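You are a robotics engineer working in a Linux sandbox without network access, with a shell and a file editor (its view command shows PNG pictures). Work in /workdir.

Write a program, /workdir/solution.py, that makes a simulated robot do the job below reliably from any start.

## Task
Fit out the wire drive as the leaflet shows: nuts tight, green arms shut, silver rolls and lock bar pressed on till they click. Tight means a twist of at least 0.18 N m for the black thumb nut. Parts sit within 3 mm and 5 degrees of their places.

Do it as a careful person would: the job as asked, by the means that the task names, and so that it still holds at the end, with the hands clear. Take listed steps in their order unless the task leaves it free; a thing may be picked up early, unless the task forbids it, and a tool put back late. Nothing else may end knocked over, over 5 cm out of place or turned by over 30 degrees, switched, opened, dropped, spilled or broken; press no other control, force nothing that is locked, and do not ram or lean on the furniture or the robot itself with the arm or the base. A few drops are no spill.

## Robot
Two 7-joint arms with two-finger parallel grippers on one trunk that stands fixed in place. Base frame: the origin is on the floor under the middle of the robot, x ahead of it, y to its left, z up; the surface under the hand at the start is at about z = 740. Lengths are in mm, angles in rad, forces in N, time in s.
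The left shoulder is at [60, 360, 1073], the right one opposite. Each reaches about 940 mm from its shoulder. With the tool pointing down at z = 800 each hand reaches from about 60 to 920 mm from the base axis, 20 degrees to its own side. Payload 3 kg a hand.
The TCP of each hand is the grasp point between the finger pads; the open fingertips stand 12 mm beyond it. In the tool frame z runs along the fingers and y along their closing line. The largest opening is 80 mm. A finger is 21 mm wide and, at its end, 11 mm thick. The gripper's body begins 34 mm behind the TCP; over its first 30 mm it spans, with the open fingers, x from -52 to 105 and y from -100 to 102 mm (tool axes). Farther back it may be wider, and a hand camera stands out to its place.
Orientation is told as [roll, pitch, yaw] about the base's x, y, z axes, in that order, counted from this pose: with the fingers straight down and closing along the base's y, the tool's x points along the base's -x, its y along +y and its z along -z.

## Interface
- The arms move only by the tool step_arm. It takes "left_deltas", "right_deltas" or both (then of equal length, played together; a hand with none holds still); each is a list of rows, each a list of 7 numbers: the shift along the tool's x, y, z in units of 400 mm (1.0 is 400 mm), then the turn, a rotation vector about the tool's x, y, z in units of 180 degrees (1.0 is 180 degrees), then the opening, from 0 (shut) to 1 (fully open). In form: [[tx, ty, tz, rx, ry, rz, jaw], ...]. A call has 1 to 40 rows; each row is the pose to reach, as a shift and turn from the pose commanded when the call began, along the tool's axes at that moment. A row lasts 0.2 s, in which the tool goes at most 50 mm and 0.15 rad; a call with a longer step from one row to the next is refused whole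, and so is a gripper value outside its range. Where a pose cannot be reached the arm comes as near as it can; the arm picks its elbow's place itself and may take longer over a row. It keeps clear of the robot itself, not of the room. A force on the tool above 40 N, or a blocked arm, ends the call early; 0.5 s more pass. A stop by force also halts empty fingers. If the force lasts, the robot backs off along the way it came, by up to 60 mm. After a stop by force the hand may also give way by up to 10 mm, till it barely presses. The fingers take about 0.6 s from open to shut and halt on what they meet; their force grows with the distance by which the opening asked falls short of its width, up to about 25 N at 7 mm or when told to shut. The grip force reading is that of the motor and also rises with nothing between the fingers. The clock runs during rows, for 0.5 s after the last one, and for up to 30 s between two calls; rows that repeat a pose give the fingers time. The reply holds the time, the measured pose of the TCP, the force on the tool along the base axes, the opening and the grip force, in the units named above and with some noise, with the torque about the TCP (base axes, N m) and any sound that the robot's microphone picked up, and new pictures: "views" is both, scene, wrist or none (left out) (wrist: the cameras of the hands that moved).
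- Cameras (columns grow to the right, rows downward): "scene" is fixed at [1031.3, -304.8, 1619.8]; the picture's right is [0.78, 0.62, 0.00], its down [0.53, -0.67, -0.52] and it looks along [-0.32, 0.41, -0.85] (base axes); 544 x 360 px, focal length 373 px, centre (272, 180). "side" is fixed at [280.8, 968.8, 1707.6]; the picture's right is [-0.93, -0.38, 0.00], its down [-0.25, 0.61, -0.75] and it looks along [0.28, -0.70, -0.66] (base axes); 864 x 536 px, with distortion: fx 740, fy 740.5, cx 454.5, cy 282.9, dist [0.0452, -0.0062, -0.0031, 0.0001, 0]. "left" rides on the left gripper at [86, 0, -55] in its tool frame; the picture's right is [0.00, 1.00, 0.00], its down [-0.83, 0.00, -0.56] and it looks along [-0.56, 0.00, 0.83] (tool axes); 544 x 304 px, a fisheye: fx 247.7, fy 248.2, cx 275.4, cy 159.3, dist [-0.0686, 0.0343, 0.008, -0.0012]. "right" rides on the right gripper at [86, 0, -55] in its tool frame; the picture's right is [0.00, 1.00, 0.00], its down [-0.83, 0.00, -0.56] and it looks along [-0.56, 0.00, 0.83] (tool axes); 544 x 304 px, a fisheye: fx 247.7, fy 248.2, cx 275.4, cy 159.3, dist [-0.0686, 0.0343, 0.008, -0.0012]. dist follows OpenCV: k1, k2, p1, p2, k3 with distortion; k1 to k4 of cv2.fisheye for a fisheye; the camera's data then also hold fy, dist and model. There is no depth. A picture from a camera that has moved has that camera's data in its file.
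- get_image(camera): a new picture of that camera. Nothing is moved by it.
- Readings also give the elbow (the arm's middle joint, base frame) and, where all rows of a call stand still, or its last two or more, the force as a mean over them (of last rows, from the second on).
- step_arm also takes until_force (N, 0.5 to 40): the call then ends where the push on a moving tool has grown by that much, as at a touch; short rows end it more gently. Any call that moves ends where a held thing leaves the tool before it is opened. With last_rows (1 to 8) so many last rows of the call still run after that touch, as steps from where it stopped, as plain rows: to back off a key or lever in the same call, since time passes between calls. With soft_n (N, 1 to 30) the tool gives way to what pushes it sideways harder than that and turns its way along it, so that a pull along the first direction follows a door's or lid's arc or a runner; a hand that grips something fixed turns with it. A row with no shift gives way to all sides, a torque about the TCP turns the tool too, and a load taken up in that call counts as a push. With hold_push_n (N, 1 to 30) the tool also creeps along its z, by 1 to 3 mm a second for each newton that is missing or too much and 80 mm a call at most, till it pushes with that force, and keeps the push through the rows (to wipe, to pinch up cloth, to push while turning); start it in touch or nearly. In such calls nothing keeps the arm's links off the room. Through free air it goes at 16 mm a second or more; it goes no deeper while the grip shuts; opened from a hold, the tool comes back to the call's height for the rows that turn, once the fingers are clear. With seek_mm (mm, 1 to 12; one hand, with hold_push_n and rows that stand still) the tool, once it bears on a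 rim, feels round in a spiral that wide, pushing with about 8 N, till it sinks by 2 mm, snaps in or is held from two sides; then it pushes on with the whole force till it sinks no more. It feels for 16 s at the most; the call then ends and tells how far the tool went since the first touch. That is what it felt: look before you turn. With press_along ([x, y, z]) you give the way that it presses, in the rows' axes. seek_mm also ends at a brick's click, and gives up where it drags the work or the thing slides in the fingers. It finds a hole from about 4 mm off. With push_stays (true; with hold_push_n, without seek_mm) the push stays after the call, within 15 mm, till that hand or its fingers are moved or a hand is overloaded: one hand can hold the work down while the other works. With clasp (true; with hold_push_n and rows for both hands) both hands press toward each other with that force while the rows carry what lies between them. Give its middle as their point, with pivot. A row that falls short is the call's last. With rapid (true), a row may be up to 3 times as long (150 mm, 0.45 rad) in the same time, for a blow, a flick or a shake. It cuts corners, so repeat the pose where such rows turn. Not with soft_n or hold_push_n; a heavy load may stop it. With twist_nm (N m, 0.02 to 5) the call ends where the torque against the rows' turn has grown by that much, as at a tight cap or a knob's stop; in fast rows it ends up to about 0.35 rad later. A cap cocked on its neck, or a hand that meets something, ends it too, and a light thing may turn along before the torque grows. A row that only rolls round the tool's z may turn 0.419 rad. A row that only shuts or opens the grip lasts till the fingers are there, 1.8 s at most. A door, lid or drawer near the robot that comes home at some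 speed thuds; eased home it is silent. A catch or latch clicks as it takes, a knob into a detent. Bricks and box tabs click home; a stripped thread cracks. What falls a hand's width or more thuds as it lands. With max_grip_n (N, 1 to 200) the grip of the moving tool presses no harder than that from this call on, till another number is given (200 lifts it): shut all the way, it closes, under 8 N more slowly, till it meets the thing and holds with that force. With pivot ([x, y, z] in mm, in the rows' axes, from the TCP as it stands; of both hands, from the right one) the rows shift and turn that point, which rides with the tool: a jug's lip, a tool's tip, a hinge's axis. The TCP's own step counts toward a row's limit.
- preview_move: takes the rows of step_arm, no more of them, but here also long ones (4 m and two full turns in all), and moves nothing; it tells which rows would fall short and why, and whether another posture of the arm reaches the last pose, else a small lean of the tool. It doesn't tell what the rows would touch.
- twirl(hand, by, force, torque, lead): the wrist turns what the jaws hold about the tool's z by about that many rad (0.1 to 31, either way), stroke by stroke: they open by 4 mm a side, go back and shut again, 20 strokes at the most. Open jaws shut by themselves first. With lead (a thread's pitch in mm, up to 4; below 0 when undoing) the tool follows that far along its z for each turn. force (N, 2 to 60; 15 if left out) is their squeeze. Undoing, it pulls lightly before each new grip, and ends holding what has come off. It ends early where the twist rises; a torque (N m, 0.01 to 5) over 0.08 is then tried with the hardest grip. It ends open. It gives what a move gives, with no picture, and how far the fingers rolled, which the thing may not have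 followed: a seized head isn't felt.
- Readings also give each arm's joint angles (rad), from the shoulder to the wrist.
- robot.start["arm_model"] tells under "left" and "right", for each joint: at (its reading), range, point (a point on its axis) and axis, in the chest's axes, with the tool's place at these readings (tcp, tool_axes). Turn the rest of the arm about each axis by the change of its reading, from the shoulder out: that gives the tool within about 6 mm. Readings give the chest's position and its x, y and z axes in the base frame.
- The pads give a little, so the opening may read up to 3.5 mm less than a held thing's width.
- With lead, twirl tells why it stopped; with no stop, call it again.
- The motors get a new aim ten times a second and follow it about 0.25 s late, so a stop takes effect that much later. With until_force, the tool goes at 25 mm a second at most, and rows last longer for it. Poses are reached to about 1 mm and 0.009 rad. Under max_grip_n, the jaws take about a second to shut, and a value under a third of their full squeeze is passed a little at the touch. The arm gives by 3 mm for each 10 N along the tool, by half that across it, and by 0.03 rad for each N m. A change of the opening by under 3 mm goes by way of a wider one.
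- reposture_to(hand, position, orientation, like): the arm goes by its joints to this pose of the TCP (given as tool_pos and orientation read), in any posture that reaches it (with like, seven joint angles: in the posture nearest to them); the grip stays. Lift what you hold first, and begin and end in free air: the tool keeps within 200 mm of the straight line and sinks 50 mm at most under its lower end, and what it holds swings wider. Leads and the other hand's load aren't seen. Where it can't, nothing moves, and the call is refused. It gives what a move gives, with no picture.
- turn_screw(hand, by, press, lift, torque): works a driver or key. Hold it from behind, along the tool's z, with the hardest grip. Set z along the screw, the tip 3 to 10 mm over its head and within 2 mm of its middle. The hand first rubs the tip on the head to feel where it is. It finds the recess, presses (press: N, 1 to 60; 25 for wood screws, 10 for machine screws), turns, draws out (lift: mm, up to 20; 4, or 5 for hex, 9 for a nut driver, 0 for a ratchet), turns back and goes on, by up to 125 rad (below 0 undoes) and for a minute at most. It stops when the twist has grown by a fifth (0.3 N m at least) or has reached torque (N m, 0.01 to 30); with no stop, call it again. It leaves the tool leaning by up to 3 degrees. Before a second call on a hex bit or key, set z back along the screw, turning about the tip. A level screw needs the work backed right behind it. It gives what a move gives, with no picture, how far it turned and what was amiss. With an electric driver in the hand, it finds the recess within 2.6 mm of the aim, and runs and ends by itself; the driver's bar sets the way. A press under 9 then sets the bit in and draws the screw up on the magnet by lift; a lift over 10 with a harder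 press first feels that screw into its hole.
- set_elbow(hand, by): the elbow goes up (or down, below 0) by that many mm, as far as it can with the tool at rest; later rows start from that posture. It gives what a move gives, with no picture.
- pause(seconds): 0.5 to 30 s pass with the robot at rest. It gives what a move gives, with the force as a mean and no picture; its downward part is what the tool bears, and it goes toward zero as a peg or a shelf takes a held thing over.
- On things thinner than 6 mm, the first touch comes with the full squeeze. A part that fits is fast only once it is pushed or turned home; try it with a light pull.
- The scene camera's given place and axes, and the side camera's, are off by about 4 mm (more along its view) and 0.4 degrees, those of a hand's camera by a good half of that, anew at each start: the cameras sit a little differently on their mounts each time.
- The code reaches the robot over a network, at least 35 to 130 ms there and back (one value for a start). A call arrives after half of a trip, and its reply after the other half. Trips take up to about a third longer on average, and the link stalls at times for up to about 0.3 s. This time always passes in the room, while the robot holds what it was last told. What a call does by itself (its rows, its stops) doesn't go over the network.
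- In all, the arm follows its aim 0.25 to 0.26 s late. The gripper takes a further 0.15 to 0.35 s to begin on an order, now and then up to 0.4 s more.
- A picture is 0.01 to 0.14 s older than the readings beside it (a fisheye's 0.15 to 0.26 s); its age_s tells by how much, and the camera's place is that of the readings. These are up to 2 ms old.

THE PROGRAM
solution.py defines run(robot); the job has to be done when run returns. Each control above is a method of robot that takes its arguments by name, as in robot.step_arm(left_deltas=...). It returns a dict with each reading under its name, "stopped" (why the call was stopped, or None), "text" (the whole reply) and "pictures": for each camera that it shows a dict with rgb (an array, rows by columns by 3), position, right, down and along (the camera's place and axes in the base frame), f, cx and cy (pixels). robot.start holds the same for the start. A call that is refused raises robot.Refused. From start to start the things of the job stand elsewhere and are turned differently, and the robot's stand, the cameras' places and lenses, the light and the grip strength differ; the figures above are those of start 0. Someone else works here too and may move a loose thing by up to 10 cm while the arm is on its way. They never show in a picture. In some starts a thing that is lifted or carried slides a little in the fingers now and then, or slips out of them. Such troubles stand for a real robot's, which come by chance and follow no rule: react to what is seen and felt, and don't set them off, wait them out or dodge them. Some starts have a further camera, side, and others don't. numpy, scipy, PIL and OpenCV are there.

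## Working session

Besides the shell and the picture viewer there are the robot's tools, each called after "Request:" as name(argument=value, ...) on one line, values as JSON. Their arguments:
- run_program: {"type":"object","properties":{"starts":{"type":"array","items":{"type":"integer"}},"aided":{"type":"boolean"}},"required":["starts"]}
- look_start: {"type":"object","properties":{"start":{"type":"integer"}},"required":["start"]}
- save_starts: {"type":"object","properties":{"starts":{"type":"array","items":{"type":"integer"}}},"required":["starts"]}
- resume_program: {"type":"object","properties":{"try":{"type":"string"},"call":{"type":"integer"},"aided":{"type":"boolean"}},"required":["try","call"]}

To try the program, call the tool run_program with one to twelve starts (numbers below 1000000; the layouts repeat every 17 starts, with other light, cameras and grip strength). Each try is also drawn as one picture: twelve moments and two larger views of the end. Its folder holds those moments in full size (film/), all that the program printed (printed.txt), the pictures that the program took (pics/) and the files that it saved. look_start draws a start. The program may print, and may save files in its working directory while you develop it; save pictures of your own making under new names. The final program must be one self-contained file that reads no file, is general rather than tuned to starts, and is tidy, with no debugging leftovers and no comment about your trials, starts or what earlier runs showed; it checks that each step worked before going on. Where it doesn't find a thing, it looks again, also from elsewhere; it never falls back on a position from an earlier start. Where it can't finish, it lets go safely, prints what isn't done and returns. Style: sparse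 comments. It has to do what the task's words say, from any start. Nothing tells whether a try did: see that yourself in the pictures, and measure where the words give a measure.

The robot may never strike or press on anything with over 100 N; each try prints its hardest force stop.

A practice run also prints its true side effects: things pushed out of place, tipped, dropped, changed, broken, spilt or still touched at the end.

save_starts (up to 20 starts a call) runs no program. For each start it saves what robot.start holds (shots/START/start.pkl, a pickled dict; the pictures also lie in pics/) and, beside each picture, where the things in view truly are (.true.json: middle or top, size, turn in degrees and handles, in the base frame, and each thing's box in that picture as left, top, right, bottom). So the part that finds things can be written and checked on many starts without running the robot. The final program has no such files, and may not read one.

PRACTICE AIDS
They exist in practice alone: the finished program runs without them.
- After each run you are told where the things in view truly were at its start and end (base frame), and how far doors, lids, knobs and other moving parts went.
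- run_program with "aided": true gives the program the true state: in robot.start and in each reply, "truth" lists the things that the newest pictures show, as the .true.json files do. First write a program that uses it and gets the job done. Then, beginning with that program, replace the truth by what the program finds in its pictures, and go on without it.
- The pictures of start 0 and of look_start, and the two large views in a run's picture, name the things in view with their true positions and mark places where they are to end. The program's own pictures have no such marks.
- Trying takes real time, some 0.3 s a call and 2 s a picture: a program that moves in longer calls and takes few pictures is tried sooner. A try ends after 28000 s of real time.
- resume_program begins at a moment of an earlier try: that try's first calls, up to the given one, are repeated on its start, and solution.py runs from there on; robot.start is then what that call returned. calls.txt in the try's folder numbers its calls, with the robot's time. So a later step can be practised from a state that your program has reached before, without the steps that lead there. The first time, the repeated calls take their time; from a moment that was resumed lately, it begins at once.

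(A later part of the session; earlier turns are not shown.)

```bash
cd /workdir; sed -n 1,340p src/e_job.py
```

```text
# ---------------------------------------------------------------- planning grasps

TIP_GAP = 3.2
LANDING_PITCHES = np.arange(-0.9, 1.2, 0.025)
LANDING_UPS = np.array([tool_frame(stance_at(0, 0, 0, 0, pitch))[2, :3] for pitch in LANDING_PITCHES])
LANDING_FLOORS = (LANDING_UPS @ np.vstack([finger_points(0), BODY_POINTS]).T).min(1)


@dataclass(eq=False)
class Grasp:
    hand: Hand
    stance: np.ndarray
    final: bool
    cost: float
    opening: float = 0.0

    def resembles(self, other):
        own, theirs = tool_frame(self.stance), tool_frame(other.stance)
        return length(own[:2, 3] - theirs[:2, 3]) < 8 and np.abs((own * theirs)[:3, 1:3].sum(0)).min() > 0.955


def squared(part, closing, width=None):
    """The part's pose once pads closing along this line have turned it square, and that turn."""
    local = closing @ part.pose[:3, :3]
    faces = np.eye(3) * np.copysign(1, local)
    if part.kind.round:
        faces[:2] = (local * [1, 1, 0] + 1e-9) / length(local[:2] + 1e-9)
    misfit = 0 if width is None else np.abs(np.subtract(part.kind.size, width)) / 4
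    turn = turn_between(part.pose[:3, :3] @ faces[np.argmax(faces @ local - misfit)], closing)
    return turned(part.pose, 0, turn), length(turn)


def gripped(part, hand, final):
    """The part's pose in the shut hand, squared or caught by its corners; None if the opening fits neither."""
    closing = hand.tool[:3, 1]
    poses = [squared(part, closing)[0]] if final else [squared(part, closing, hand.opening + 1)[0], part.pose]
    for pose in poses:
        if -4 < hand.opening - np.ptp(apply(pose, part.kind.corners) @ closing) < 2.5:
            held = inverse(hand.tool) @ pose
            held[1, 3] = 0
            return held
    return None


def landing(kind, held):
    """How a held part is best set down: what it then lacks of upright, the pitch and the TCP's height."""
    heights = -(LANDING_UPS @ apply(held, kind.corners).T).min(1)
    turns, tilts = kind.attitude(LANDING_UPS @ held[:3, :3])
    lacks = turns + 3.5 * tilts + 5 * np.maximum(1.3 - LANDING_FLOORS - heights, 0)
    best = np.argmin(lacks)
    return lacks[best], LANDING_PITCHES[best], heights[best]


def upright_options(part, leaning):
    """Yields stances with their awkwardness; a part can be fitted from a grasp of 0."""
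    kind = part.kind
    if kind.round:
        turns = [(yaw, 0) for yaw in np.arange(-PI, PI, PI / 18)]
    else:
        skews = np.arange(-7, 8) * 0.12 if kind is BAR else np.arange(-5, 7) * PI / 12
        turns = [(heading(-part.pose[:3, 0]) + skew + PI * reverse,
                  min(1.5 * abs(skew), 0.1 + 1.5 * (PI / 2 - abs(skew))) + 0.01 * reverse)
                 for skew in skews for reverse in (0, 1)]
    shifts = (0, -24, 24) if kind is BAR else (0,)
    # A silver roll is held off centre, which keeps the fingers clear of the guides' holders.
    ahead = 3 if kind is SILVER else 0
    leans = [(0, 0, 0)]
    if leaning:
        leans = itertools.product((-0.56, -0.46, -0.35, -0.2, -0.1, 0, 0.1, 0.2, 0.35, 0.5, 0.65, 0.8, 0.95, 1.1),
                                  np.arange(-3, 4) * 0.15, (0, 4))
    for (pitch, roll, lift), (yaw, skewed), shift in itertools.product(leans, turns, shifts):
        if abs(roll) < kind.size[2] / 70:
            centre = apply(part.pose, (shift, 0, 0)) + [0, 0, kind.grip_height + lift]
            awkward = abs(pitch) + 1.5 * abs(roll) + lift / 20 + abs(shift) / 80 + skewed
            for hand_yaw in yaw + 2 * PI * np.arange(-1, 2):
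                yield stance_at(*centre + frame(yaw=hand_yaw)[:3, 0] * ahead, hand_yaw, pitch, roll), awkward


def free_options(part, bench, firm):
    """Yields stances for a part in any pose; leaning the other way to set it down rights it."""
    kind, rolls = part.kind, (0,) if firm else (-0.4, -0.2, 0, 0.2, 0.4)
    first = heading(max(part.pose[:3, :3].T[2 * kind.round:], key=lambda axis: length(axis[:2])))
    for yaw, roll in itertools.product(first + np.arange(0, 2 * PI, PI / 12), rolls):
        forward, closing, _ = frame(yaw=yaw)[:3, :3].T
        pose, skew = squared(part, closing)
        if skew > 0.6:
            continue
        core = apply(pose, kind.core(closing @ pose[:3, :3], firm))
        end, width = np.ptp(core @ forward) / 2, np.ptp(apply(pose, kind.corners) @ closing)
        near = max(end - 9, 5)
        offsets = (near, near + 3)[:2 - firm] if kind.round else (near, end + 3)
        shifts = [0] + [side * offset for side in (1, -1) for offset in offsets]
        for pitch, shift, lift in itertools.product(LANDING_PITCHES[::4], shifts, (-8, -2, 3, 6.5 if firm else 7.3)):
            stance = stance_at(*(core.mean(0) + shift * forward)[:2], core[:, 2].max() + lift, yaw, pitch)
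            lowest = (bench + TIP_GAP + 12 * np.cos(pitch) + 10.5 * abs(np.sin(pitch))
                      + (width / 2 + 16) * abs(np.sin(roll)))
            if stance[2] < lowest - 5:
                continue
            stance[2] = max(stance[2], lowest)
            held = inverse(tool_frame(stance)) @ pose
            x, _, z = apply(inverse(tool_frame(stance)), core).T
            padded = np.c_[x, z][(np.abs(x) < 9.5) & (z > -8) & (z < 11 - width / 2 * abs(np.sin(roll)))]
            hold = 3.5 * length(padded.std(0)) if len(padded) else 0
            if hold > (6 if firm else 4) and apply(held, kind.corners)[:, 2].min() > -19:
                awkward = 1 + 2 * landing(kind, held)[0] + 1.5 * skew + 0.1 * abs(pitch) + abs(roll) + 5 / hold
                for whole_turns in (-2, -1, 0):
                    yield stance + stance_at(0, 0, 0, 2 * PI * whole_turns, 0, roll), awkward


def fit_fingers(grasp, part, bench):
    """Sets the grasp's opening and keeps its tips off the bench; tells whether the pads get a hold."""
    body = apply(part.pose, part.kind.filling)
    sweep = apply(inverse(tool_frame(grasp.stance)), np.vstack([body - [0, 0, t] for t in (0, 6, 12, 18)]))
    between = sweep[(np.abs(sweep[:, 0]) < 14) & (sweep[:, 2] < 14)]
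    grasp.opening = min(80.0, 2 * np.abs(between[:, 1]).max(initial=0) + 14)
    lowest = apply(tool_frame(grasp.stance), finger_points(grasp.opening))[:, 2].min()
    grasp.stance[2] += max(0, bench + TIP_GAP - lowest)
    tips = apply(tool_frame(grasp.stance), lattice((0,), np.array([-0.5, 0.5]) * part.kind.size[1], (12,)))
    return grasp.opening < 80 and (tips[:, 2].max() < body[:, 2].max() - 4.5 or not part.upright)


def shuts_freely(grasp, part, heights):
    """Whether the part is all that the fingers meet as they shut."""
    closing = tool_frame(grasp.stance)[:3, 1]
    width = np.ptp(apply(squared(part, closing)[0], part.kind.corners) @ closing)
    return all(grasp.hand.clearance(heights, grasp.stance, opening, wide=False) > 1
               for opening in np.arange(width + 2, grasp.opening - 6, 12))


def drag_options(part):
    """Yields stances that set one fingertip of the open hand on the part's top, with their awkwardness."""
    points = apply(part.pose, part.kind.filling)
    top = points[points[:, 2] > points[:, 2].max() - 1.5]
    middle = top.mean(0)
    spots = np.unique(np.round(0.75 * (top - middle) / 4), axis=0) * 4
    leans = [(0, 0), (0, -10), (0, 10), (-0.3, 10.5), (0.3, -10.5), (0.6, -10.5)]
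    for yaw, (pitch, edge), finger in itertools.product(np.arange(-PI, PI, PI / 12), leans, (-45, 45)):
        tip = apply(tool_frame(stance_at(0, 0, 0, yaw, pitch)), (edge, finger, 12))
        for spot in spots:
            yield stance_at(*middle + spot - tip, yaw, pitch), length(spot) / 30 + abs(pitch) + abs(edge) / 15


# ---------------------------------------------------------------- the job

class Job:
    def __init__(self, robot):
        self.robot = robot
        self.left, self.right = Hand(robot, 'left'), Hand(robot, 'right')
        self.scene = Scene(bench=740.0)
        self.failed_grasps = []

    # ---- looking

    def over_drive(self, x, y, z, yaw=0.0, pitch=0.0):
        drive = self.scene.drive
        return stance_at(*apply(drive, (x, y, z)), heading(drive[:3, 0]) + yaw, pitch)

    def parking(self, hand):
        return stance_at(430, hand.side * 520, self.scene.bench + 260)

    def park(self, hand):
        if length(hand.stance[:3] - self.parking(hand)[:3]) > 30:
            hand.travel(self.parking(hand), self.scene.heights())

    def go(self, hand, stance, **options):
        """Travels to the stance, with the other hand out of the way."""
        self.park(self.right if hand is self.left else self.left)
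        return hand.travel(stance, self.scene.heights(), **options)

    def look_from(self, hand, stance):
        lacking = 10 - hand.clearance(self.scene.heights(), stance)
        self.go(hand, raised(stance, max(lacking, 0)), views='wrist')
        return hand.view()

    def find_drive(self):
        scene, left = self.scene, self.left
        self.right.move(self.parking(self.right))
        for x, y in ((640, 80), (560, 330), (560, -120), (480, 80), (700, 330)):
            left.move(stance_at(x, y, scene.bench + 270), views='wrist')
            view = left.view()
            if scene.spot_drive(view) and scene.fit_drive([view], (6, 4, 2), place=True) > 0.5:
                break
            scene.drive = left.camera.bench_tint = None
        else:
            raise GiveUp('the drive was not found')
        scene.note(view)
        stances = [(-10, 0, 115, 1.2, 0), (-50, 0, 130, 0, -0.35), (-80, 0, 110, 0, 0.35),
                   (-20, 30, 105, -PI / 2, 0), (-40, 10, 120, -2.7, -0.2)]
        views = [view] + [self.look_from(left, self.over_drive(*stance)) for stance in stances]
        if scene.fit_drive(views, (8, 5, 3, 2, 2), place=True, mount=True) < 0.6:
            raise GiveUp('the drive could not be measured')
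        scene.loose, scene.paper_edge = [], scene.paper_edge[:0]
        for view in views:
            scene.note(view)

    def lookouts(self):
        places = [(-130, 250), (10, 250), (-130, -200), (0, -200), (0, -370), (-130, -370),
                  (-230, 30), (-130, 420), (10, 420)]
        stances = [self.over_drive(x, y, 160) for x, y in places]
        stances += [self.over_drive(x, side * 260, 150, -side * PI / 2) for side in (1, -1) for x in (-120, 20)]
        stances += [self.over_drive(20, 60, 130, yaw) for yaw in (-1.2, 1.2)]
        stances += [self.over_drive(-130, y, 140, -2.8) for y in (0, 250)]
        return [(self.left if stance[1] > 0 else self.right, stance) for stance in stances]

    def lookouts_over(self, spot, height=150):
        hand = self.left if spot[1] > -40 else self.right
        return [(hand, hand.drawn_in(stance_at(*spot[:2], self.scene.bench + height, hand.side * yaw), 770))
                for yaw in (0, -1.1, -2.2, -3.3, 1.2)]

    def search(self, lookouts, found):
        """Looks from one place after another until found() holds."""
        for hand, stance in lookouts:
            if not found() and hand.reaches(stance):
                self.scene.note(self.look_from(hand, stance))

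    def survey(self):
        scene, lookouts = self.scene, self.lookouts
        self.find_drive()
        self.search(lookouts()[:2], lambda: False)
        view = self.look_from(self.right, self.over_drive(-70, -40, 130, 0.6))
        scene.fit_drive([view], (10, 6, 3, 2), mount=True)
        self.search(lookouts()[2:4], lambda: False)
        self.search(lookouts()[4:], lambda: all(scene.missing(kind) <= 0 for kind in KINDS))

    def look_round(self, kind, spot, expected=None):
        scene = self.scene
        height = map_value(scene.heights(without=expected)[2], spot) - scene.bench + 55 + 0.6 * max(kind.size)
        views = []
        for hand, stance in self.lookouts_over(spot, height):
            if hand.reaches(stance):
                hand.jaw = 80
                views.append(self.look_from(hand, stance))
        return views

    def examine(self, kind, spot, expected=None, views=None):
        """Looks at a spot from all round; returns the part that lies there, in whatever pose."""
        scene, views = self.scene, views or self.look_round(kind, spot, expected)
        scene.loose = [part for part in scene.loose if part is not expected]
        part = fit_stray(scene, views, kind, spot) if len(views) > 1 else None
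        if part and part.score > 0.36 and map_value(grow(scene.extent(), 2), part.centre):
            part.orient_like(expected.pose if expected else scene.drive @ frame(yaw=PI / 2))
            scene.loose = best_apart([part] + scene.loose)
            return part
        return None

    def hunt(self, kind, lookouts):
        """Examines whatever has the kind's colour and isn't accounted for; keeps the best match."""
        scene, tried, found = self.scene, [], []

        def convinced():
            return any(part.score > 0.55 for part in found)

        for hand, stance in lookouts:
            if hand.reaches(stance) and not convinced():
                for spot in Evidence(scene, self.look_from(hand, stance), kind).spots(scene):
                    if all(length(spot - old) > 30 for old in tried) and not convinced():
                        tried.append(spot)
                        found += filter(None, [self.examine(kind, spot)])
        found.sort(key=lambda part: -part.score)
        scene.loose = [part for part in scene.loose if part not in found[1:]]
        return bool(found)

    def find_fallen(self, fall):
        for hand in (self.left, self.right):
            hand.rise(max(self.scene.bench + 160 - hand.stance[2], 0), step=10)
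            hand.jaw = 80
        near = [lookout for spot in fall.way for lookout in self.lookouts_over(spot, 160)[:2]]
        self.hunt(fall.kind, near + self.lookouts())

    # ---- fetching

    def plan_grasp(self, part, heights, freedom):
        """The best grasp; freedom 0 allows only one to fit the part from, 1 to 3 ever more awkward ones."""
        options = []
        for stance, awkward in (upright_options(part, leaning=freedom == 1) if freedom < 2
                                else free_options(part, self.scene.bench, firm=freedom == 2)):
            for hand in (self.left, self.right):
                final = hand is self.left and awkward == 0
                if -3.8 < hand.side * stance[3] < 2.7 and (final or freedom):
                    cost = awkward + (0 if final else 1) + 0.03 * abs(stance[3] + hand.side * 0.8)
                    options.append(Grasp(hand, stance.copy(), final, cost))
        best = None
        for grasp in sorted(options, key=lambda grasp: grasp.cost):
            if best and grasp.cost >= best.cost:
                break
            if not (grasp.hand.reaches(grasp.stance) and not any(map(grasp.resembles, self.failed_grasps))
                    and fit_fingers(grasp, part, self.scene.bench) and shuts_freely(grasp, part, heights)):
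                continue
            for spare, wide, extra in ((0, True, 0), (0, False, 0.2), (6, False, 0.5)):
                if grasp.hand.clearance(heights, grasp.stance, grasp.opening - spare, wide) > 1:
                    grasp.opening -= spare
                    grasp.cost += extra
                    best = grasp if not best or grasp.cost < best.cost else best
                    break
        return best

    def grasp_for(self, part):
        roomy, tight = self.scene.heights(part), self.scene.heights(part, margins=(0, 1, 2))
        tries = [(roomy, freedom) for freedom in range(0 if part.upright else 2, 4)] + [(tight, 3)]
        return next(filter(None, (self.plan_grasp(part, *terms) for terms in tries)), None)

    def plan_drag(self, part):
        """Where to press on a part that is hemmed in, and the shift that draws it toward the open."""
        heights, body = self.scene.heights(part, margins=(0, 1, 2)), apply(part.pose, part.kind.filling)
        room = ndimage.distance_transform_edt((heights[0] < body[:, 2].min() + 3) & self.scene.extent())
        ways = [np.outer(range(0, 41, 10), frame(yaw=yaw)[:3, 0]) for yaw in np.arange(0, 2 * PI, PI / 8)]
        way = max(ways, key=lambda way: np.sqrt(map_value(room, body + way[:, None])).sum())
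        blocked = (map_value(room, body + way[:, None]) == 0).mean(1)
        if blocked.max() > blocked[0] + 0.03:
            return None
        for stance, awkward in sorted(drag_options(part), key=lambda option: option[1]):
            path = [stance + stance_at(*shift) for shift in way]
            for press in (Grasp(hand, stance, False, awkward) for hand in (self.left, self.right)):
                if (press.hand.side * stance[3] < 2.7 and all(map(press.hand.reaches, path))
                        and all(press.hand.clearance(heights, at, 80) > 2 for at in path)
                        and not any(map(press.resembles, self.failed_grasps))):
                    return press, way[-1]
        return None

    def drag_out(self, part):
        """Slides a part that the fingers can't get round to where they can; tells whether it tried."""
        part = self.examine(part.kind, part.centre, expected=part)
        plan = part and part.score > 0.55 and self.plan_drag(part)
        if not plan:
            return False
        press, shift = plan
        hand = press.hand
        hand.jaw = 80
        self.failed_grasps.append(press)
        if self.go(hand, raised(press.stance, 25)):
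            hand.move(raised(press.stance, -4), step=2, until_force=3)
            if hand.tool[2, 3] < press.stance[2] + 4:
                hand.move(*[hand.stance] * 7, hand.stance + stance_at(*shift), step=2.6, hold_push_n=5)
                part.pose = turned(part.pose, shift / 2)
        hand.rise(45, until_force=12)
        self.examine(part.kind, part.centre, expected=part)
        return True
```

```bash
cd /workdir; sed -n 340,650p src/e_job.py; cat dev.py
```

```text
    def confirm(self, part, grasp):
        """Looks at the part from close by; returns it anew if it lies where it was last seen."""
        scene = self.scene
        if part.tumbled:
            return self.examine(part.kind, part.centre, expected=part)
        grasp.hand.jaw = grasp.opening
        hover = raised(grasp.stance, 20)
        hover[:3] -= 45 * tool_frame(hover)[:3, 2]
        around = self.lookouts_over(part.centre)
        for hand, stance in [(grasp.hand, hover)] + around:
            for new in scene.note(self.look_from(hand, stance)):
                if new.overlaps(part) or part.overlaps(new):
                    new.orient_like(part.pose)
                    scene.loose = [old for old in scene.loose if not old.overlaps(new)] + [new]
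                    return new if new.kind is part.kind and length(new.centre - part.centre) < 3.5 else None
            if part not in scene.loose:
                break
        scene.loose = [old for old in scene.loose if old is not part]
        self.search(around, lambda: scene.missing(part.kind) <= 0)
        return None

    def fetch(self, seat):
        """Ends with a part for the seat held squarely in the upright left hand."""
        kind = seat.kind

        def plans():
            return [(part, planned(part)) for part in self.scene.loose if part.kind is kind and planned(part)]

        for _ in range(20):
            if seat.clicks and self.scene.drive_clear():
                self.shut_arms()
            planned = cache(self.grasp_for)
            self.search(self.lookouts(), plans)
            if not plans():
                hemmed_in = [part for part in self.scene.loose if part.kind is kind]
                if any(map(self.drag_out, hemmed_in)) or self.hunt(kind, self.lookouts()):
                    continue
                raise GiveUp(f'no {kind.name} was found within reach')
            part = self.confirm(*min(plans(), key=lambda plan: (not plan[0].tumbled, plan[1].cost - plan[0].score)))
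            grasp = part and self.grasp_for(part)
            if grasp and self.pick(part, grasp):
                if grasp.final:
                    return
                self.set_down(grasp.hand)
        raise GiveUp(f'the {kind.name} could not be picked up')

    def pick(self, part, grasp):
        hand, kind = grasp.hand, part.kind
        hand.jaw = grasp.opening
        top = apply(part.pose, kind.corners)[:, 2].max()
        self.scene.loose.remove(part)
        held = self.go(hand, raised(grasp.stance, max(20, top + 20 - grasp.stance[2]))) and hand.descend(grasp.stance)
        if held:
            hand.set_jaw(0, views='wrist')
            pose = gripped(part, hand, grasp.final)
            held = pose is not None
        if held:
            hand.load, hand.lifted_at = Part(kind, pose, tumbled=part.tumbled), part.centre
            if part.tumbled:
                hand.rise(15, until_force=12)
                held = not hand.stopped
        if not held:
            print(f'The grasp of a {kind.name} failed')
            hand.load = None
            self.failed_grasps.append(grasp)
            if part.score > 0.48:
                self.scene.loose.append(Part(kind, part.pose, part.score, tumbled=True))
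            hand.set_jaw(grasp.opening)
            hand.rise(45, until_force=12)
        return held

    def landings(self, hand, heights, tipped):
        """Yields stances that set the load down on bare bench, the most promising first."""
        scene, load = self.scene, hand.load
        bare = ndimage.binary_closing(scene.free, iterations=3) & (heights[0] < scene.bench + 1)
        room = ndimage.distance_transform_edt(bare) * CELL
        spots = MAP_POINTS[::6, ::6][room[::6, ::6] > 30]
        beyond = np.maximum(length(spots - self.left.shoulder[:2]) - (650 if tipped else 765), 0)
        costs = (length(spots - hand.stance[:2]) / (1 + 4 * tipped) + 4 * beyond
                 - np.minimum(map_value(room, spots), 70 + 50 * tipped))
        _, pitch, height = landing(load.kind, load.pose)
        for spot in spots[np.argsort(costs)][:400]:
            for turn in sorted(np.arange(-8, 9) * 0.4, key=abs):
                stance = stance_at(*spot, scene.bench + height, hand.stance[3] + turn, pitch)
                if (-3.8 < hand.side * stance[3] < 2.7 and hand.reaches(stance)
                        and map_value(room, apply(tool_frame(stance) @ load.pose, load.kind.corners)).min() > 18
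                        and hand.clearance(heights, stance, hand.opening + 10) > 0):
                    yield stance

    def free_spot(self, hand):
        """A landing from which the part is best picked up again, or else one nearer the left hand."""
        kind, heights = hand.load.kind, self.scene.heights()
        tipped = landing(kind, hand.load.pose)[0] >= 1
        options = []
        for stance in itertools.islice(self.landings(hand, heights, tipped), 10 if tipped else 600):
            placed = Part(kind, laid_down(kind, tool_frame(stance) @ hand.load.pose, self.scene.bench))
            grasp = self.plan_grasp(placed, heights, 2 * tipped)
            if grasp and grasp.final:
                return stance
            options.append((grasp.cost if grasp else length(stance[:3] - self.left.shoulder), stance))
        if not options:
            raise GiveUp(f'there is no room to set the {kind.name} down')
        return min(options, key=lambda option: option[0])[1]

    def set_down(self, hand):
        load = hand.load
        for _ in range(3):
            stance = self.free_spot(hand)
            self.go(hand, raised(stance, 14))
            if 'blocked' not in hand.stopped:
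                hand.move(raised(stance, -5), step=2, until_force=3)
            if 'blocked' not in hand.stopped:
                break
            self.scene.free &= length(MAP_POINTS - stance[:2]) > 60
        pose = laid_down(load.kind, hand.tool @ load.pose, self.scene.bench)
        self.release(hand, 10)
        self.scene.loose.append(Part(load.kind, pose, 0.7, load.tumbled))

    def release(self, hand, gap):
        hand.load = None
        hand.set_jaw(hand.opening + gap)
        hand.rise(40, views='wrist')

    # ---- fitting

    def seating_stance(self, seat):
        """The stance that brings the load to its place; a nut's, to the start of its thread."""
        stance = self.over_drive(*seat.place, seat.hand_yaw)
        stance[:3] -= tool_frame(stance)[:3, :3] @ self.left.load.centre
        return raised(stance, 6 * (seat.kind is NUT))

    def check_load(self):
        """Allows for a slide of the load in the fingers; tells whether it is still held squarely."""
        load = self.left.load
        slide = find_slide(self.left.view(), load, self.scene.bodies())
        if slide is not None and abs(slide) > 1.5:
            load.pose = frame(z=slide) @ load.pose
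        return slide is not None

    def insert(self, seat):
        """Brings the load home; tells whether it got there."""
        hand = self.left

        def short():
            return hand.tool[2, 3] > home[2] + 4.5

        hover = raised(self.seating_stance(seat), seat.lead_in + 14)
        self.go(hand, hover, views='wrist')
        silent = 0
        for _ in range(2):
            if not self.check_load():
                break
            home, hand.sounds = self.seating_stance(seat), ''
            hand.move(raised(home, -2), step=2.5, until_force=4)
            if short():
                hand.press(5, rows=8)
            if short():
                hand.press(max(8, seat.push), seek_mm=4)
            hand.press(seat.push)
            if 'snap' in hand.sounds if seat.clicks else not short():
                return True
            silent += hand.tool[2, 3] < home[2] + 2
            hand.rise(hover[2] - hand.stance[2], until_force=10)
            hand.move(hover, step=4, until_force=10, views='wrist')
        if silent == 2 and seat.kind is BAR:
            # A bar that goes all the way on without a click is upside down.
            hand.load.pose = hand.load.pose @ frame(roll=PI)
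        hand.load.tumbled = True
        return False

    def tighten(self, seat):
        """Spins the nut down, then turns it with the hardest grip; tells whether it holds the twist."""
        hand, hand.load = self.left, None
        start = raised(self.over_drive(*seat.place, 1.0), NUT.grip_height + 1)
        twists = []
        for _ in range(10):
            hand.read(self.robot.twirl(hand=hand.name, by=31, force=15, torque=0.15, lead=1.0))
            hand.aim, hand.jaw = hand.tool, min(80.0, hand.opening)
            if not hand.stopped:
                hand.move(stance_at(*hand.stance[:4]))
            elif hand.move(start, until_force=10):
                twists.append(self.turn_hard())
                if max(twists) >= (2 * TIGHT if len(twists) < 3 else TIGHT):
                    print(f'The {seat.label} is tight: {max(twists):.2f} N m')
                    return True
        return False

    def turn_hard(self, limit=0.45):
        """Turns on until the pads slip; returns the greatest twist felt."""
        hand, twist = self.left, 0.0
        hand.set_jaw(0)
        hand.stay(3)
        for _ in range(5):
            hand.play([hand.stance + stance_at(0, 0, 0, -0.05 * k) for k in range(1, 11)], twist_nm=limit)
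            if 'torque grew' in hand.stopped:
                return limit
            twist = max(twist, hand.torque[2])
        return twist

    def sits(self, seat):
        """Checks by sight that a part is at its place; if not, notes where it is."""
        scene, home = self.scene, Part(seat.kind, self.scene.seat_pose(seat))

        def seen(views):
            pose, share = align_part(views, seat.kind, home.pose, (1, 1, 3, 0, 0, 0), scene.bodies(), (4, 2.5, 2))
            return share > 0.6 and length(pose[:3, 3] - home.centre) < 2.5

        if not (seen([self.left.view()]) or seen(views := self.look_round(seat.kind, home.centre))):
            part = self.examine(seat.kind, home.centre, views=views)
            if not (part and part.upright and length(part.centre - home.centre) < 3):
                return False
            scene.loose.remove(part)
        scene.fitted[seat] = home
        if all(other in scene.fitted for other in SEATS if other.kind is seat.kind):
            scene.loose = [part for part in scene.loose if part.kind is not seat.kind]
        return True

    def fit(self, seat):
        for _ in range(12):
            try:
                self.fetch(seat)
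                if not self.insert(seat):
                    print(f'The {seat.label} needs a new grip')
                    self.set_down(self.left)
                    continue
                fast = seat.kind is not NUT or self.tighten(seat)
                self.release(self.left, 8)
                if self.sits(seat):
                    if fast:
                        return
                    del self.scene.fitted[seat]
                    break
            except Dropped as fall:
                print(f'The {seat.label} slipped out of the fingers')
                self.find_fallen(fall)
        raise GiveUp(f'the {seat.label} would not go on')

    def recheck(self, seat):
        """Looks at a guide corner on, which shows any lean; fits it anew if it has been knocked."""
        self.left.jaw = 80
        self.look_from(self.left, raised(self.over_drive(*seat.place, -2.4), 52))
        del self.scene.fitted[seat]
        if not self.sits(seat):
            print(f'The {seat.label} has been knocked')
            self.fit(seat)

    def pusher(self, side, angle, gap=0.0):
        """The stance at which the shut fingertips stand behind an arm's roll pin, or else its handle."""
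        bare = SILVER_SEATS[side < 0] not in self.scene.fitted
        post, radius, height = (ROLL_PIN * [1, side], 4, 23) if bare else (HANDLE * [1, side], 8, 30)
        back = heading(side * np.array([-post[1], post[0]]))
        pose = self.scene.drive @ arm_frame(side, angle) @ frame(*post, height, back) @ frame(radius + 10.5 + gap)
        stances = [stance_at(*pose[:3, 3], heading(pose[:3, 0]), pitch) for pitch in np.arange(0, -0.3, -0.02)]
        return next((stance for stance in stances if self.left.reaches(stance, 4)), stances[-1])

    def push_arm(self, side):
        hand, angle = self.left, self.scene.arm_angles[side]
        start = self.pusher(side, angle, gap=5)
        hand.jaw = 0
        self.go(hand, raised(start, 24))
        if hand.move(start, step=4, until_force=6):
            angles = np.r_[np.arange(angle + 0.04, 0.08, -0.05), np.arange(0.08, -0.09, -0.015)]
            hand.play([self.pusher(side, at) for at in angles], until_force=6)
            hand.move(hand.stance - stance_at(*4 * hand.tool[:3, 0]), step=3)
        hand.rise(40)

    def shut_arms(self):
        """Looks at the arms and pushes them until both are shut."""
        for _ in range(8):
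            self.left.jaw = 80
            self.scene.measure_arms(self.look_from(self.left, self.over_drive(-10, 0, 110, -PI / 2)))
            if not self.scene.open_arms():
                return
            self.push_arm(self.scene.open_arms()[0])
        raise GiveUp('an arm would not shut')

    def do(self):
        self.survey()
        for seat in SEATS:
            self.fit(seat)
        for seat in GUIDE_SEATS:
            self.recheck(seat)
        print('The wire drive is fitted out')

    def stand_down(self):
        """Puts down whatever is held and takes the hands clear."""
        for hand in (self.left, self.right):
            if hand.load:
                with suppress(Dropped):
                    self.set_down(hand)
        for hand in (self.left, self.right):
            hand.jaw = 80
            if self.scene.drive is not None:
                self.park(hand)


def run(robot):
    job = Job(robot)
    try:
        job.do()
    except (GiveUp, robot.Refused) as reason:
        undone = [seat.label for seat in SEATS if seat not in job.scene.fitted]
        undone += ['arms shut'] * bool(job.scene.open_arms())
        print(f'Not done: {", ".join(undone)}; {reason}')
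    with suppress(GiveUp, robot.Refused):
        job.stand_down()


# ======== development harness ========
import pickle, time, traceback
np.set_printoptions(precision=1, suppress=True, linewidth=220)
NAMES = {'gold drive roll': GOLD, 'black thumb nut': NUT, 'blue wire guide': BLUE, 'yellow wire guide': YELLOW, 'white wire guide': WHITE, 'silver pressure roll': SILVER, 'red lock bar': BAR}
_SKIP = ('time_s', 'left_', 'right_', 'chest', 'left joints', 'right joints', 'stops so far', 'stopped in')
RNG = np.random.default_rng(); N_INJECT = 2; FRACTION = (0.0, 0.9)
_W = np.array([0.3, 0.6, 0.3, 0.6, 0.4, 2, 1.2, 2, 1.2, 1.2]); INJECT = [SEATS[i].label for i in sorted(RNG.choice(10, N_INJECT, replace=False, p=_W / _W.sum()))]
INJECT = [l for l in INJECT if l != 'lock bar'][:1] + ['lock bar']
LOG = []; CTX = ['']; JOB = []; LINES = []
import builtins, io
def print(*a, **k):
    b = io.StringIO(); builtins.print(*a, file=b); LINES.append(b.getvalue())
    if str(a[0]).startswith(('Not ', 'Traceback', '!!', 'The grasp', 'The wire', 'The blue', 'The white', 'The yellow')): builtins.print(*a)
import inspect, copy
def _where():
    return '>'.join(f.function for f in inspect.stack()[::-1] if f.function not in ('run', '_run', 'do', 'play', '_where', 'call', 'wrapped', '<module>', '<listcomp>') and f.filename == __file__)
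def _things(o):
    t = o.get('truth') or []
    return t['things'] if isinstance(t, dict) else t
class Spy:
    def __init__(s, r): s.r = r; s.start = r.start; s.Refused = r.Refused; s.n = 0
    def __getattr__(s, name):
        def call(**kw):
            o = getattr(s.r, name)(**kw); s.n += 1
            h = 'right' if 'right_deltas' in kw or kw.get('hand') == 'right' else 'left'
            w = _where()
            opt = {k: v for k, v in kw.items() if 'deltas' not in k and k != 'hand'}
            if h + '_tool_pos' in o:
                print(f"#{s.n} {o['time_s']:.0f} {h[0]} {w} {opt or ''} p{o[h+'_tool_pos']} o{o[h+'_orientation']} j{o[h+'_opening']} F{o[h+'_wrist_force']} E{o[h+'_elbow'][2]:.0f}" + (f" T{o[h+'_ft_torque'][2]}" if 'turn_hard' in w else ''), (o['stopped'] or '')[:110], [l[:150] for l in o['text'].split('\n') if not l.startswith(_SKIP)] or '')
            if 'leant' in o.get('text', ''): print('!! LEANT', s.n, w[-40:], [l for l in o['text'].split('\n') if 'leant' in l], o.get(h + '_joint angles'))
            if o.get('pictures') and h in o['pictures'] and h + '_orientation' in o:
                job = JOB[0]; hand = getattr(job, h); r, p, y = o[h + '_orientation']
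                tool = frame(*o[h + '_tool_pos'], y, p, r) @ TOOL_DOWN
                sc = job.scene
                LOG.append(dict(n=s.n, where=w, hand=h, pic=o['pictures'][h], tool=tool, opening=o[h + '_opening'], truth=_things(o), mount=hand.camera.mount, tint=hand.camera.bench_tint,
                                load=hand.load and (hand.load.kind.name, hand.load.pose), drive=sc.drive, arms=dict(sc.arm_angles), fitted=[q.label for q in sc.fitted], ctx=CTX[0]))
                if hand.load:
                    est = (tool @ hand.load.pose)[:3, 3]
                    for t in _things(o):
                        if NAMES.get(t['name']) is hand.load.kind and length(est - t['centre']) < 25:
                            d = tool[:3, :3].T @ (t['centre'] - est)
                            print('!! SLID %d' % s.n if length(d) > 2.6 or t['tilt'] > 3 else '   HELD', t['name'], 'off(tool)', d, 'tilt', t['tilt'])
            if JOB and getattr(JOB[0], h).load and o.get('stopped') and 'force' not in o['stopped'] and 'twist' not in o['stopped'] and 'torque grew' not in o['stopped'] and 'sank' not in o['stopped'] and name == 'step_arm':
                print('!! EVENT', s.n, w[-40:], np.round(o[h + '_tool_pos']), o['stopped'][:70], [(t['name'], t['centre'], t.get('yaw'), t.get('tilt')) for t in _things(s.r.get_image(camera='scene')) if NAMES.get(t['name']) is getattr(JOB[0], h).load.kind])
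            return o
        return call
def _wrap(cls, name, after):
    f = getattr(cls, name)
    def wrapped(self, *a, **k):
        r = f(self, *a, **k); after(self, r, *a); return r
    setattr(cls, name, wrapped)
def _noted(sc, found, view):
    T = [t for e in LOG if np.allclose(e['tool'], view.tool) for t in e['truth']]
    out = []
    for p in found:
        c = [t for t in T if NAMES.get(t['name']) is p.kind and length(p.centre - t['centre']) < 15]
        out.append(f"{p.kind.name.split()[0]} {p.centre[:2]} s{p.score:.2f}" + ((f" e{p.centre[:2] - c[0]['centre'][:2]}" + ('' if p.kind.round else f" {np.degrees(wrap(heading(p.pose[:3,0])-np.radians(c[0]['yaw']),PI)):.0f}d")) if c else ' ?' if T else ''))
    print('   SAW', ' | '.join(out))
_wrap(Scene, 'note', _noted)
_wrap(Scene, 'fit_drive', lambda sc, r, views, *a: print('   DRIVE', np.round(sc.drive[:3, 3], 2).tolist(), round(heading(sc.drive[:3, 0]), 4), {k: round(float(np.degrees(v)), 1) for k, v in sc.arm_angles.items()}, 'share %.2f' % r, 'mount', np.round(views[0].camera.mount[:3, 3], 2).tolist()))
_fs = fit_stray
def fit_stray(scene, views, kind, spot):
    p = _fs(scene, views, kind, spot)
    T = [t for t in LOG[-1]['truth'] + LOG[-2]['truth'] + LOG[-3]['truth'] if NAMES.get(t['name']) is kind and length(p.centre - t['centre']) < 30]
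    print('!! EX' if p.score > 0.3 and (not T or length(p.centre - T[0]['centre']) > 3 or p.score < 0.6) else '   EX', LOG[-1]['n'], kind.name.split()[0], '%d %d %d' % tuple(p.centre), 't%.0f' % np.degrees(np.arccos(np.clip(p.pose[2, 2], -1, 1))), 's%.2f' % p.score, ('e%.0f t%d' % (length(p.centre - T[0]['centre']), T[0]['tilt'])) if T else '?')
    return p
_sl = find_slide
def find_slide(*a):
    r = _sl(*a); print('   LOAD', r); return r
_wrap(Job, 'sits', lambda job, r, seat: print('   SITS' if r else '!! NOT SITTING', seat.label))
_fit = Job.fit
def fit(self, seat):
    CTX[0] = seat.label; print('== FIT', seat.label); return _fit(self, seat)
Job.fit = fit
_ins = Job.insert
MODES = {'wall'}; FLIP = ['lock bar']; DONE = set()
def insert(self, seat):
    load = self.left.load
    if 'yaw' in MODES and not seat.kind.round and seat not in DONE:
        load.pose = load.pose @ frame(yaw=PI)
    if 'flip' in MODES and seat.label in FLIP and seat not in DONE:
        DONE.add(seat); load.pose = load.pose @ frame(roll=PI); load.tumbled = True; print('!! FLIP', self.robot.n, seat.label); return False
    if 'wall' in MODES and INJECT and seat.label == INJECT[0]:
        INJECT.pop(0); hand = self.left; kind = seat.kind; H = self.scene.heights()
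        for _ in range(50):
            y = RNG.uniform(-25, 125)
            if all(length(p.centre[:2] - [625, y]) > 75 for p in self.scene.loose): break
        z = self.scene.bench + kind.size[2] / 2 + kind.grip_height
        st = stance_at(590, y, z, RNG.uniform(-0.15, 0.15) - PI / 2)
        self.go(hand, raised(st, 15)); hand.move(raised(st, -4), step=2, until_force=3); self.release(hand, 10)
        hand.jaw = 0; r = kind.size[1] / 2
        st = stance_at(590 - r - 25, y, self.scene.bench + 18, 0, -0.7)
        self.scene.loose.append(Part(kind, frame(590, y, 740 + kind.size[2] / 2, PI / 2))); self.go(hand, raised(st, 45)); self.scene.loose.pop()
        hand.move(st, step=4, until_force=5)
        hand.move(stance_at(RNG.uniform(650, 668) - 2 * r - 15.8 + (6 if kind is BAR else 0.3 * r), *st[1:]), step=3, until_force=4)
        hand.move(hand.stance + stance_at(-15, 0, 5), step=4); hand.rise(60, views='wrist')
        print('!! WALL', self.robot.n, seat.label, [(t['centre'], t['yaw'], t['tilt']) for t in LOG[-1]['truth'] + _things(self.robot.r.get_image(camera='left')) if NAMES.get(t['name']) is kind and length(np.subtract(t['centre'][:2], [640, y])) < 50][:1])
        raise Dropped(kind, np.array([640, y, 750]), np.array([640, y, 750]))
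    if INJECT and seat.label == INJECT[0]:
        INJECT.pop(0); hand = self.left; goal = self.seating_stance(seat); H = self.scene.heights()
        for _ in range(500):
            xy = hand.stance[:2] + RNG.uniform(*FRACTION) * (goal[:2] - hand.stance[:2])
            st = stance_at(*xy, 800, hand.stance[3] + RNG.uniform(-1.5, 1.5), RNG.choice([-0.5, 0.6, 0.9, 1.1]), RNG.uniform(-0.5, 0.5))
            if 'over' in MODES:
                way = hand.stance[:2] - goal[:2]
                st = stance_at(*(goal[:2] + RNG.uniform(0, 110) * way / length(way)), 800, goal[3] + RNG.uniform(-0.3, 0.3))
            st[2] += max(0, 15 - hand.clearance(H, st))
            if hand.reaches(st, 20) and -3.5 < st[3] < 2.5: break
        self.go(hand, st); load, hand.load = hand.load, None
        print('!! INJECT', self.robot.n, seat.label, st.round(1))
        hand.set_jaw(hand.opening + 8)
        raise Dropped(load.kind, hand.lifted_at, hand.tool[:3, 3])
    return _ins(self, seat)
Job.insert = insert
_rc = Job.recheck
def recheck(self, seat):
    if 'knock' in MODES and 'k' not in DONE:
        DONE.add('k'); victim = GUIDE_SEATS[RNG.integers(3)]; hand = self.left
        st = raised(self.over_drive(*victim.place, victim.hand_yaw), 12); hand.jaw = 22
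        self.go(hand, raised(st, 30)); hand.move(st, step=4, until_force=6); hand.set_jaw(0); hand.rise(10.5)
        hand.move(hand.stance + stance_at(0, RNG.choice([-1, 1]) * RNG.uniform(1.5, 3), 0), step=2); hand.set_jaw(22); hand.rise(40, views='wrist')
        print('!! KNOCK', self.robot.n, [(t['name'], t['centre'], t['tilt']) for t in LOG[-1]['truth'] if NAMES.get(t['name']) is victim.kind])
    return _rc(self, seat)
Job.recheck = recheck
_th = Job.turn_hard
def turn_hard(self):
    hand = self.left
    def nutyaw(): return [t['yaw'] for t in _things(self.robot.r.get_image(camera='left')) if NAMES.get(t['name']) is NUT and length(hand.tool[:2, 3] - t['centre'][:2]) < 9] if 'torque' in MODES else ''
    y0 = nutyaw(); r = _th(self)
    print('   TWIST', r, 'grip', hand.reply['left_gripper_force'], y0, nutyaw(), hand.sounds if 'crack' in hand.sounds else ''); return r
Job.turn_hard = turn_hard
_wrap(Job, 'drag_out', lambda job, r, part: print('!! DRAG', job.robot.n, r, part.kind.name, part.centre.round(), [p.centre.round() for p in job.scene.loose if p.kind is part.kind]))
_sd = Job.set_down
def set_down(self, hand):
    k = hand.load.kind; _sd(self, hand); p = self.scene.loose[-1]
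    print('!! SET' if p.tumbled else '   SET', self.robot.n, hand.name[0], k.name.split()[0], '%d %d' % tuple(p.centre[:2]), 't%.0f' % np.degrees(np.arccos(np.clip(p.pose[2, 2], -1, 1))))
Job.set_down = set_down
_init = Job.__init__
def _ji(self, robot): _init(self, robot); JOB.append(self)
Job.__init__ = _ji
_run = run
def run(robot):
    t0 = time.time()
    try: _run(Spy(robot))
    except Exception: LINES.append(traceback.format_exc()); builtins.print('CRASH', traceback.format_exc()[-220:])
    for e in LOG: e['pic'] = dict(e['pic'], rgb=cv2.imencode('.png', np.ascontiguousarray(e['pic']['rgb']))[1])
    for k in range(0, len(LOG), 100): pickle.dump(LOG[k:k + 100], open('log%d.pkl' % (k // 100), 'wb'))
    open('log.txt', 'w').write(''.join(LINES))
    builtins.print('cpu', round(time.process_time()), 'wall', round(time.time() - t0), 'pics', len(LOG))
```

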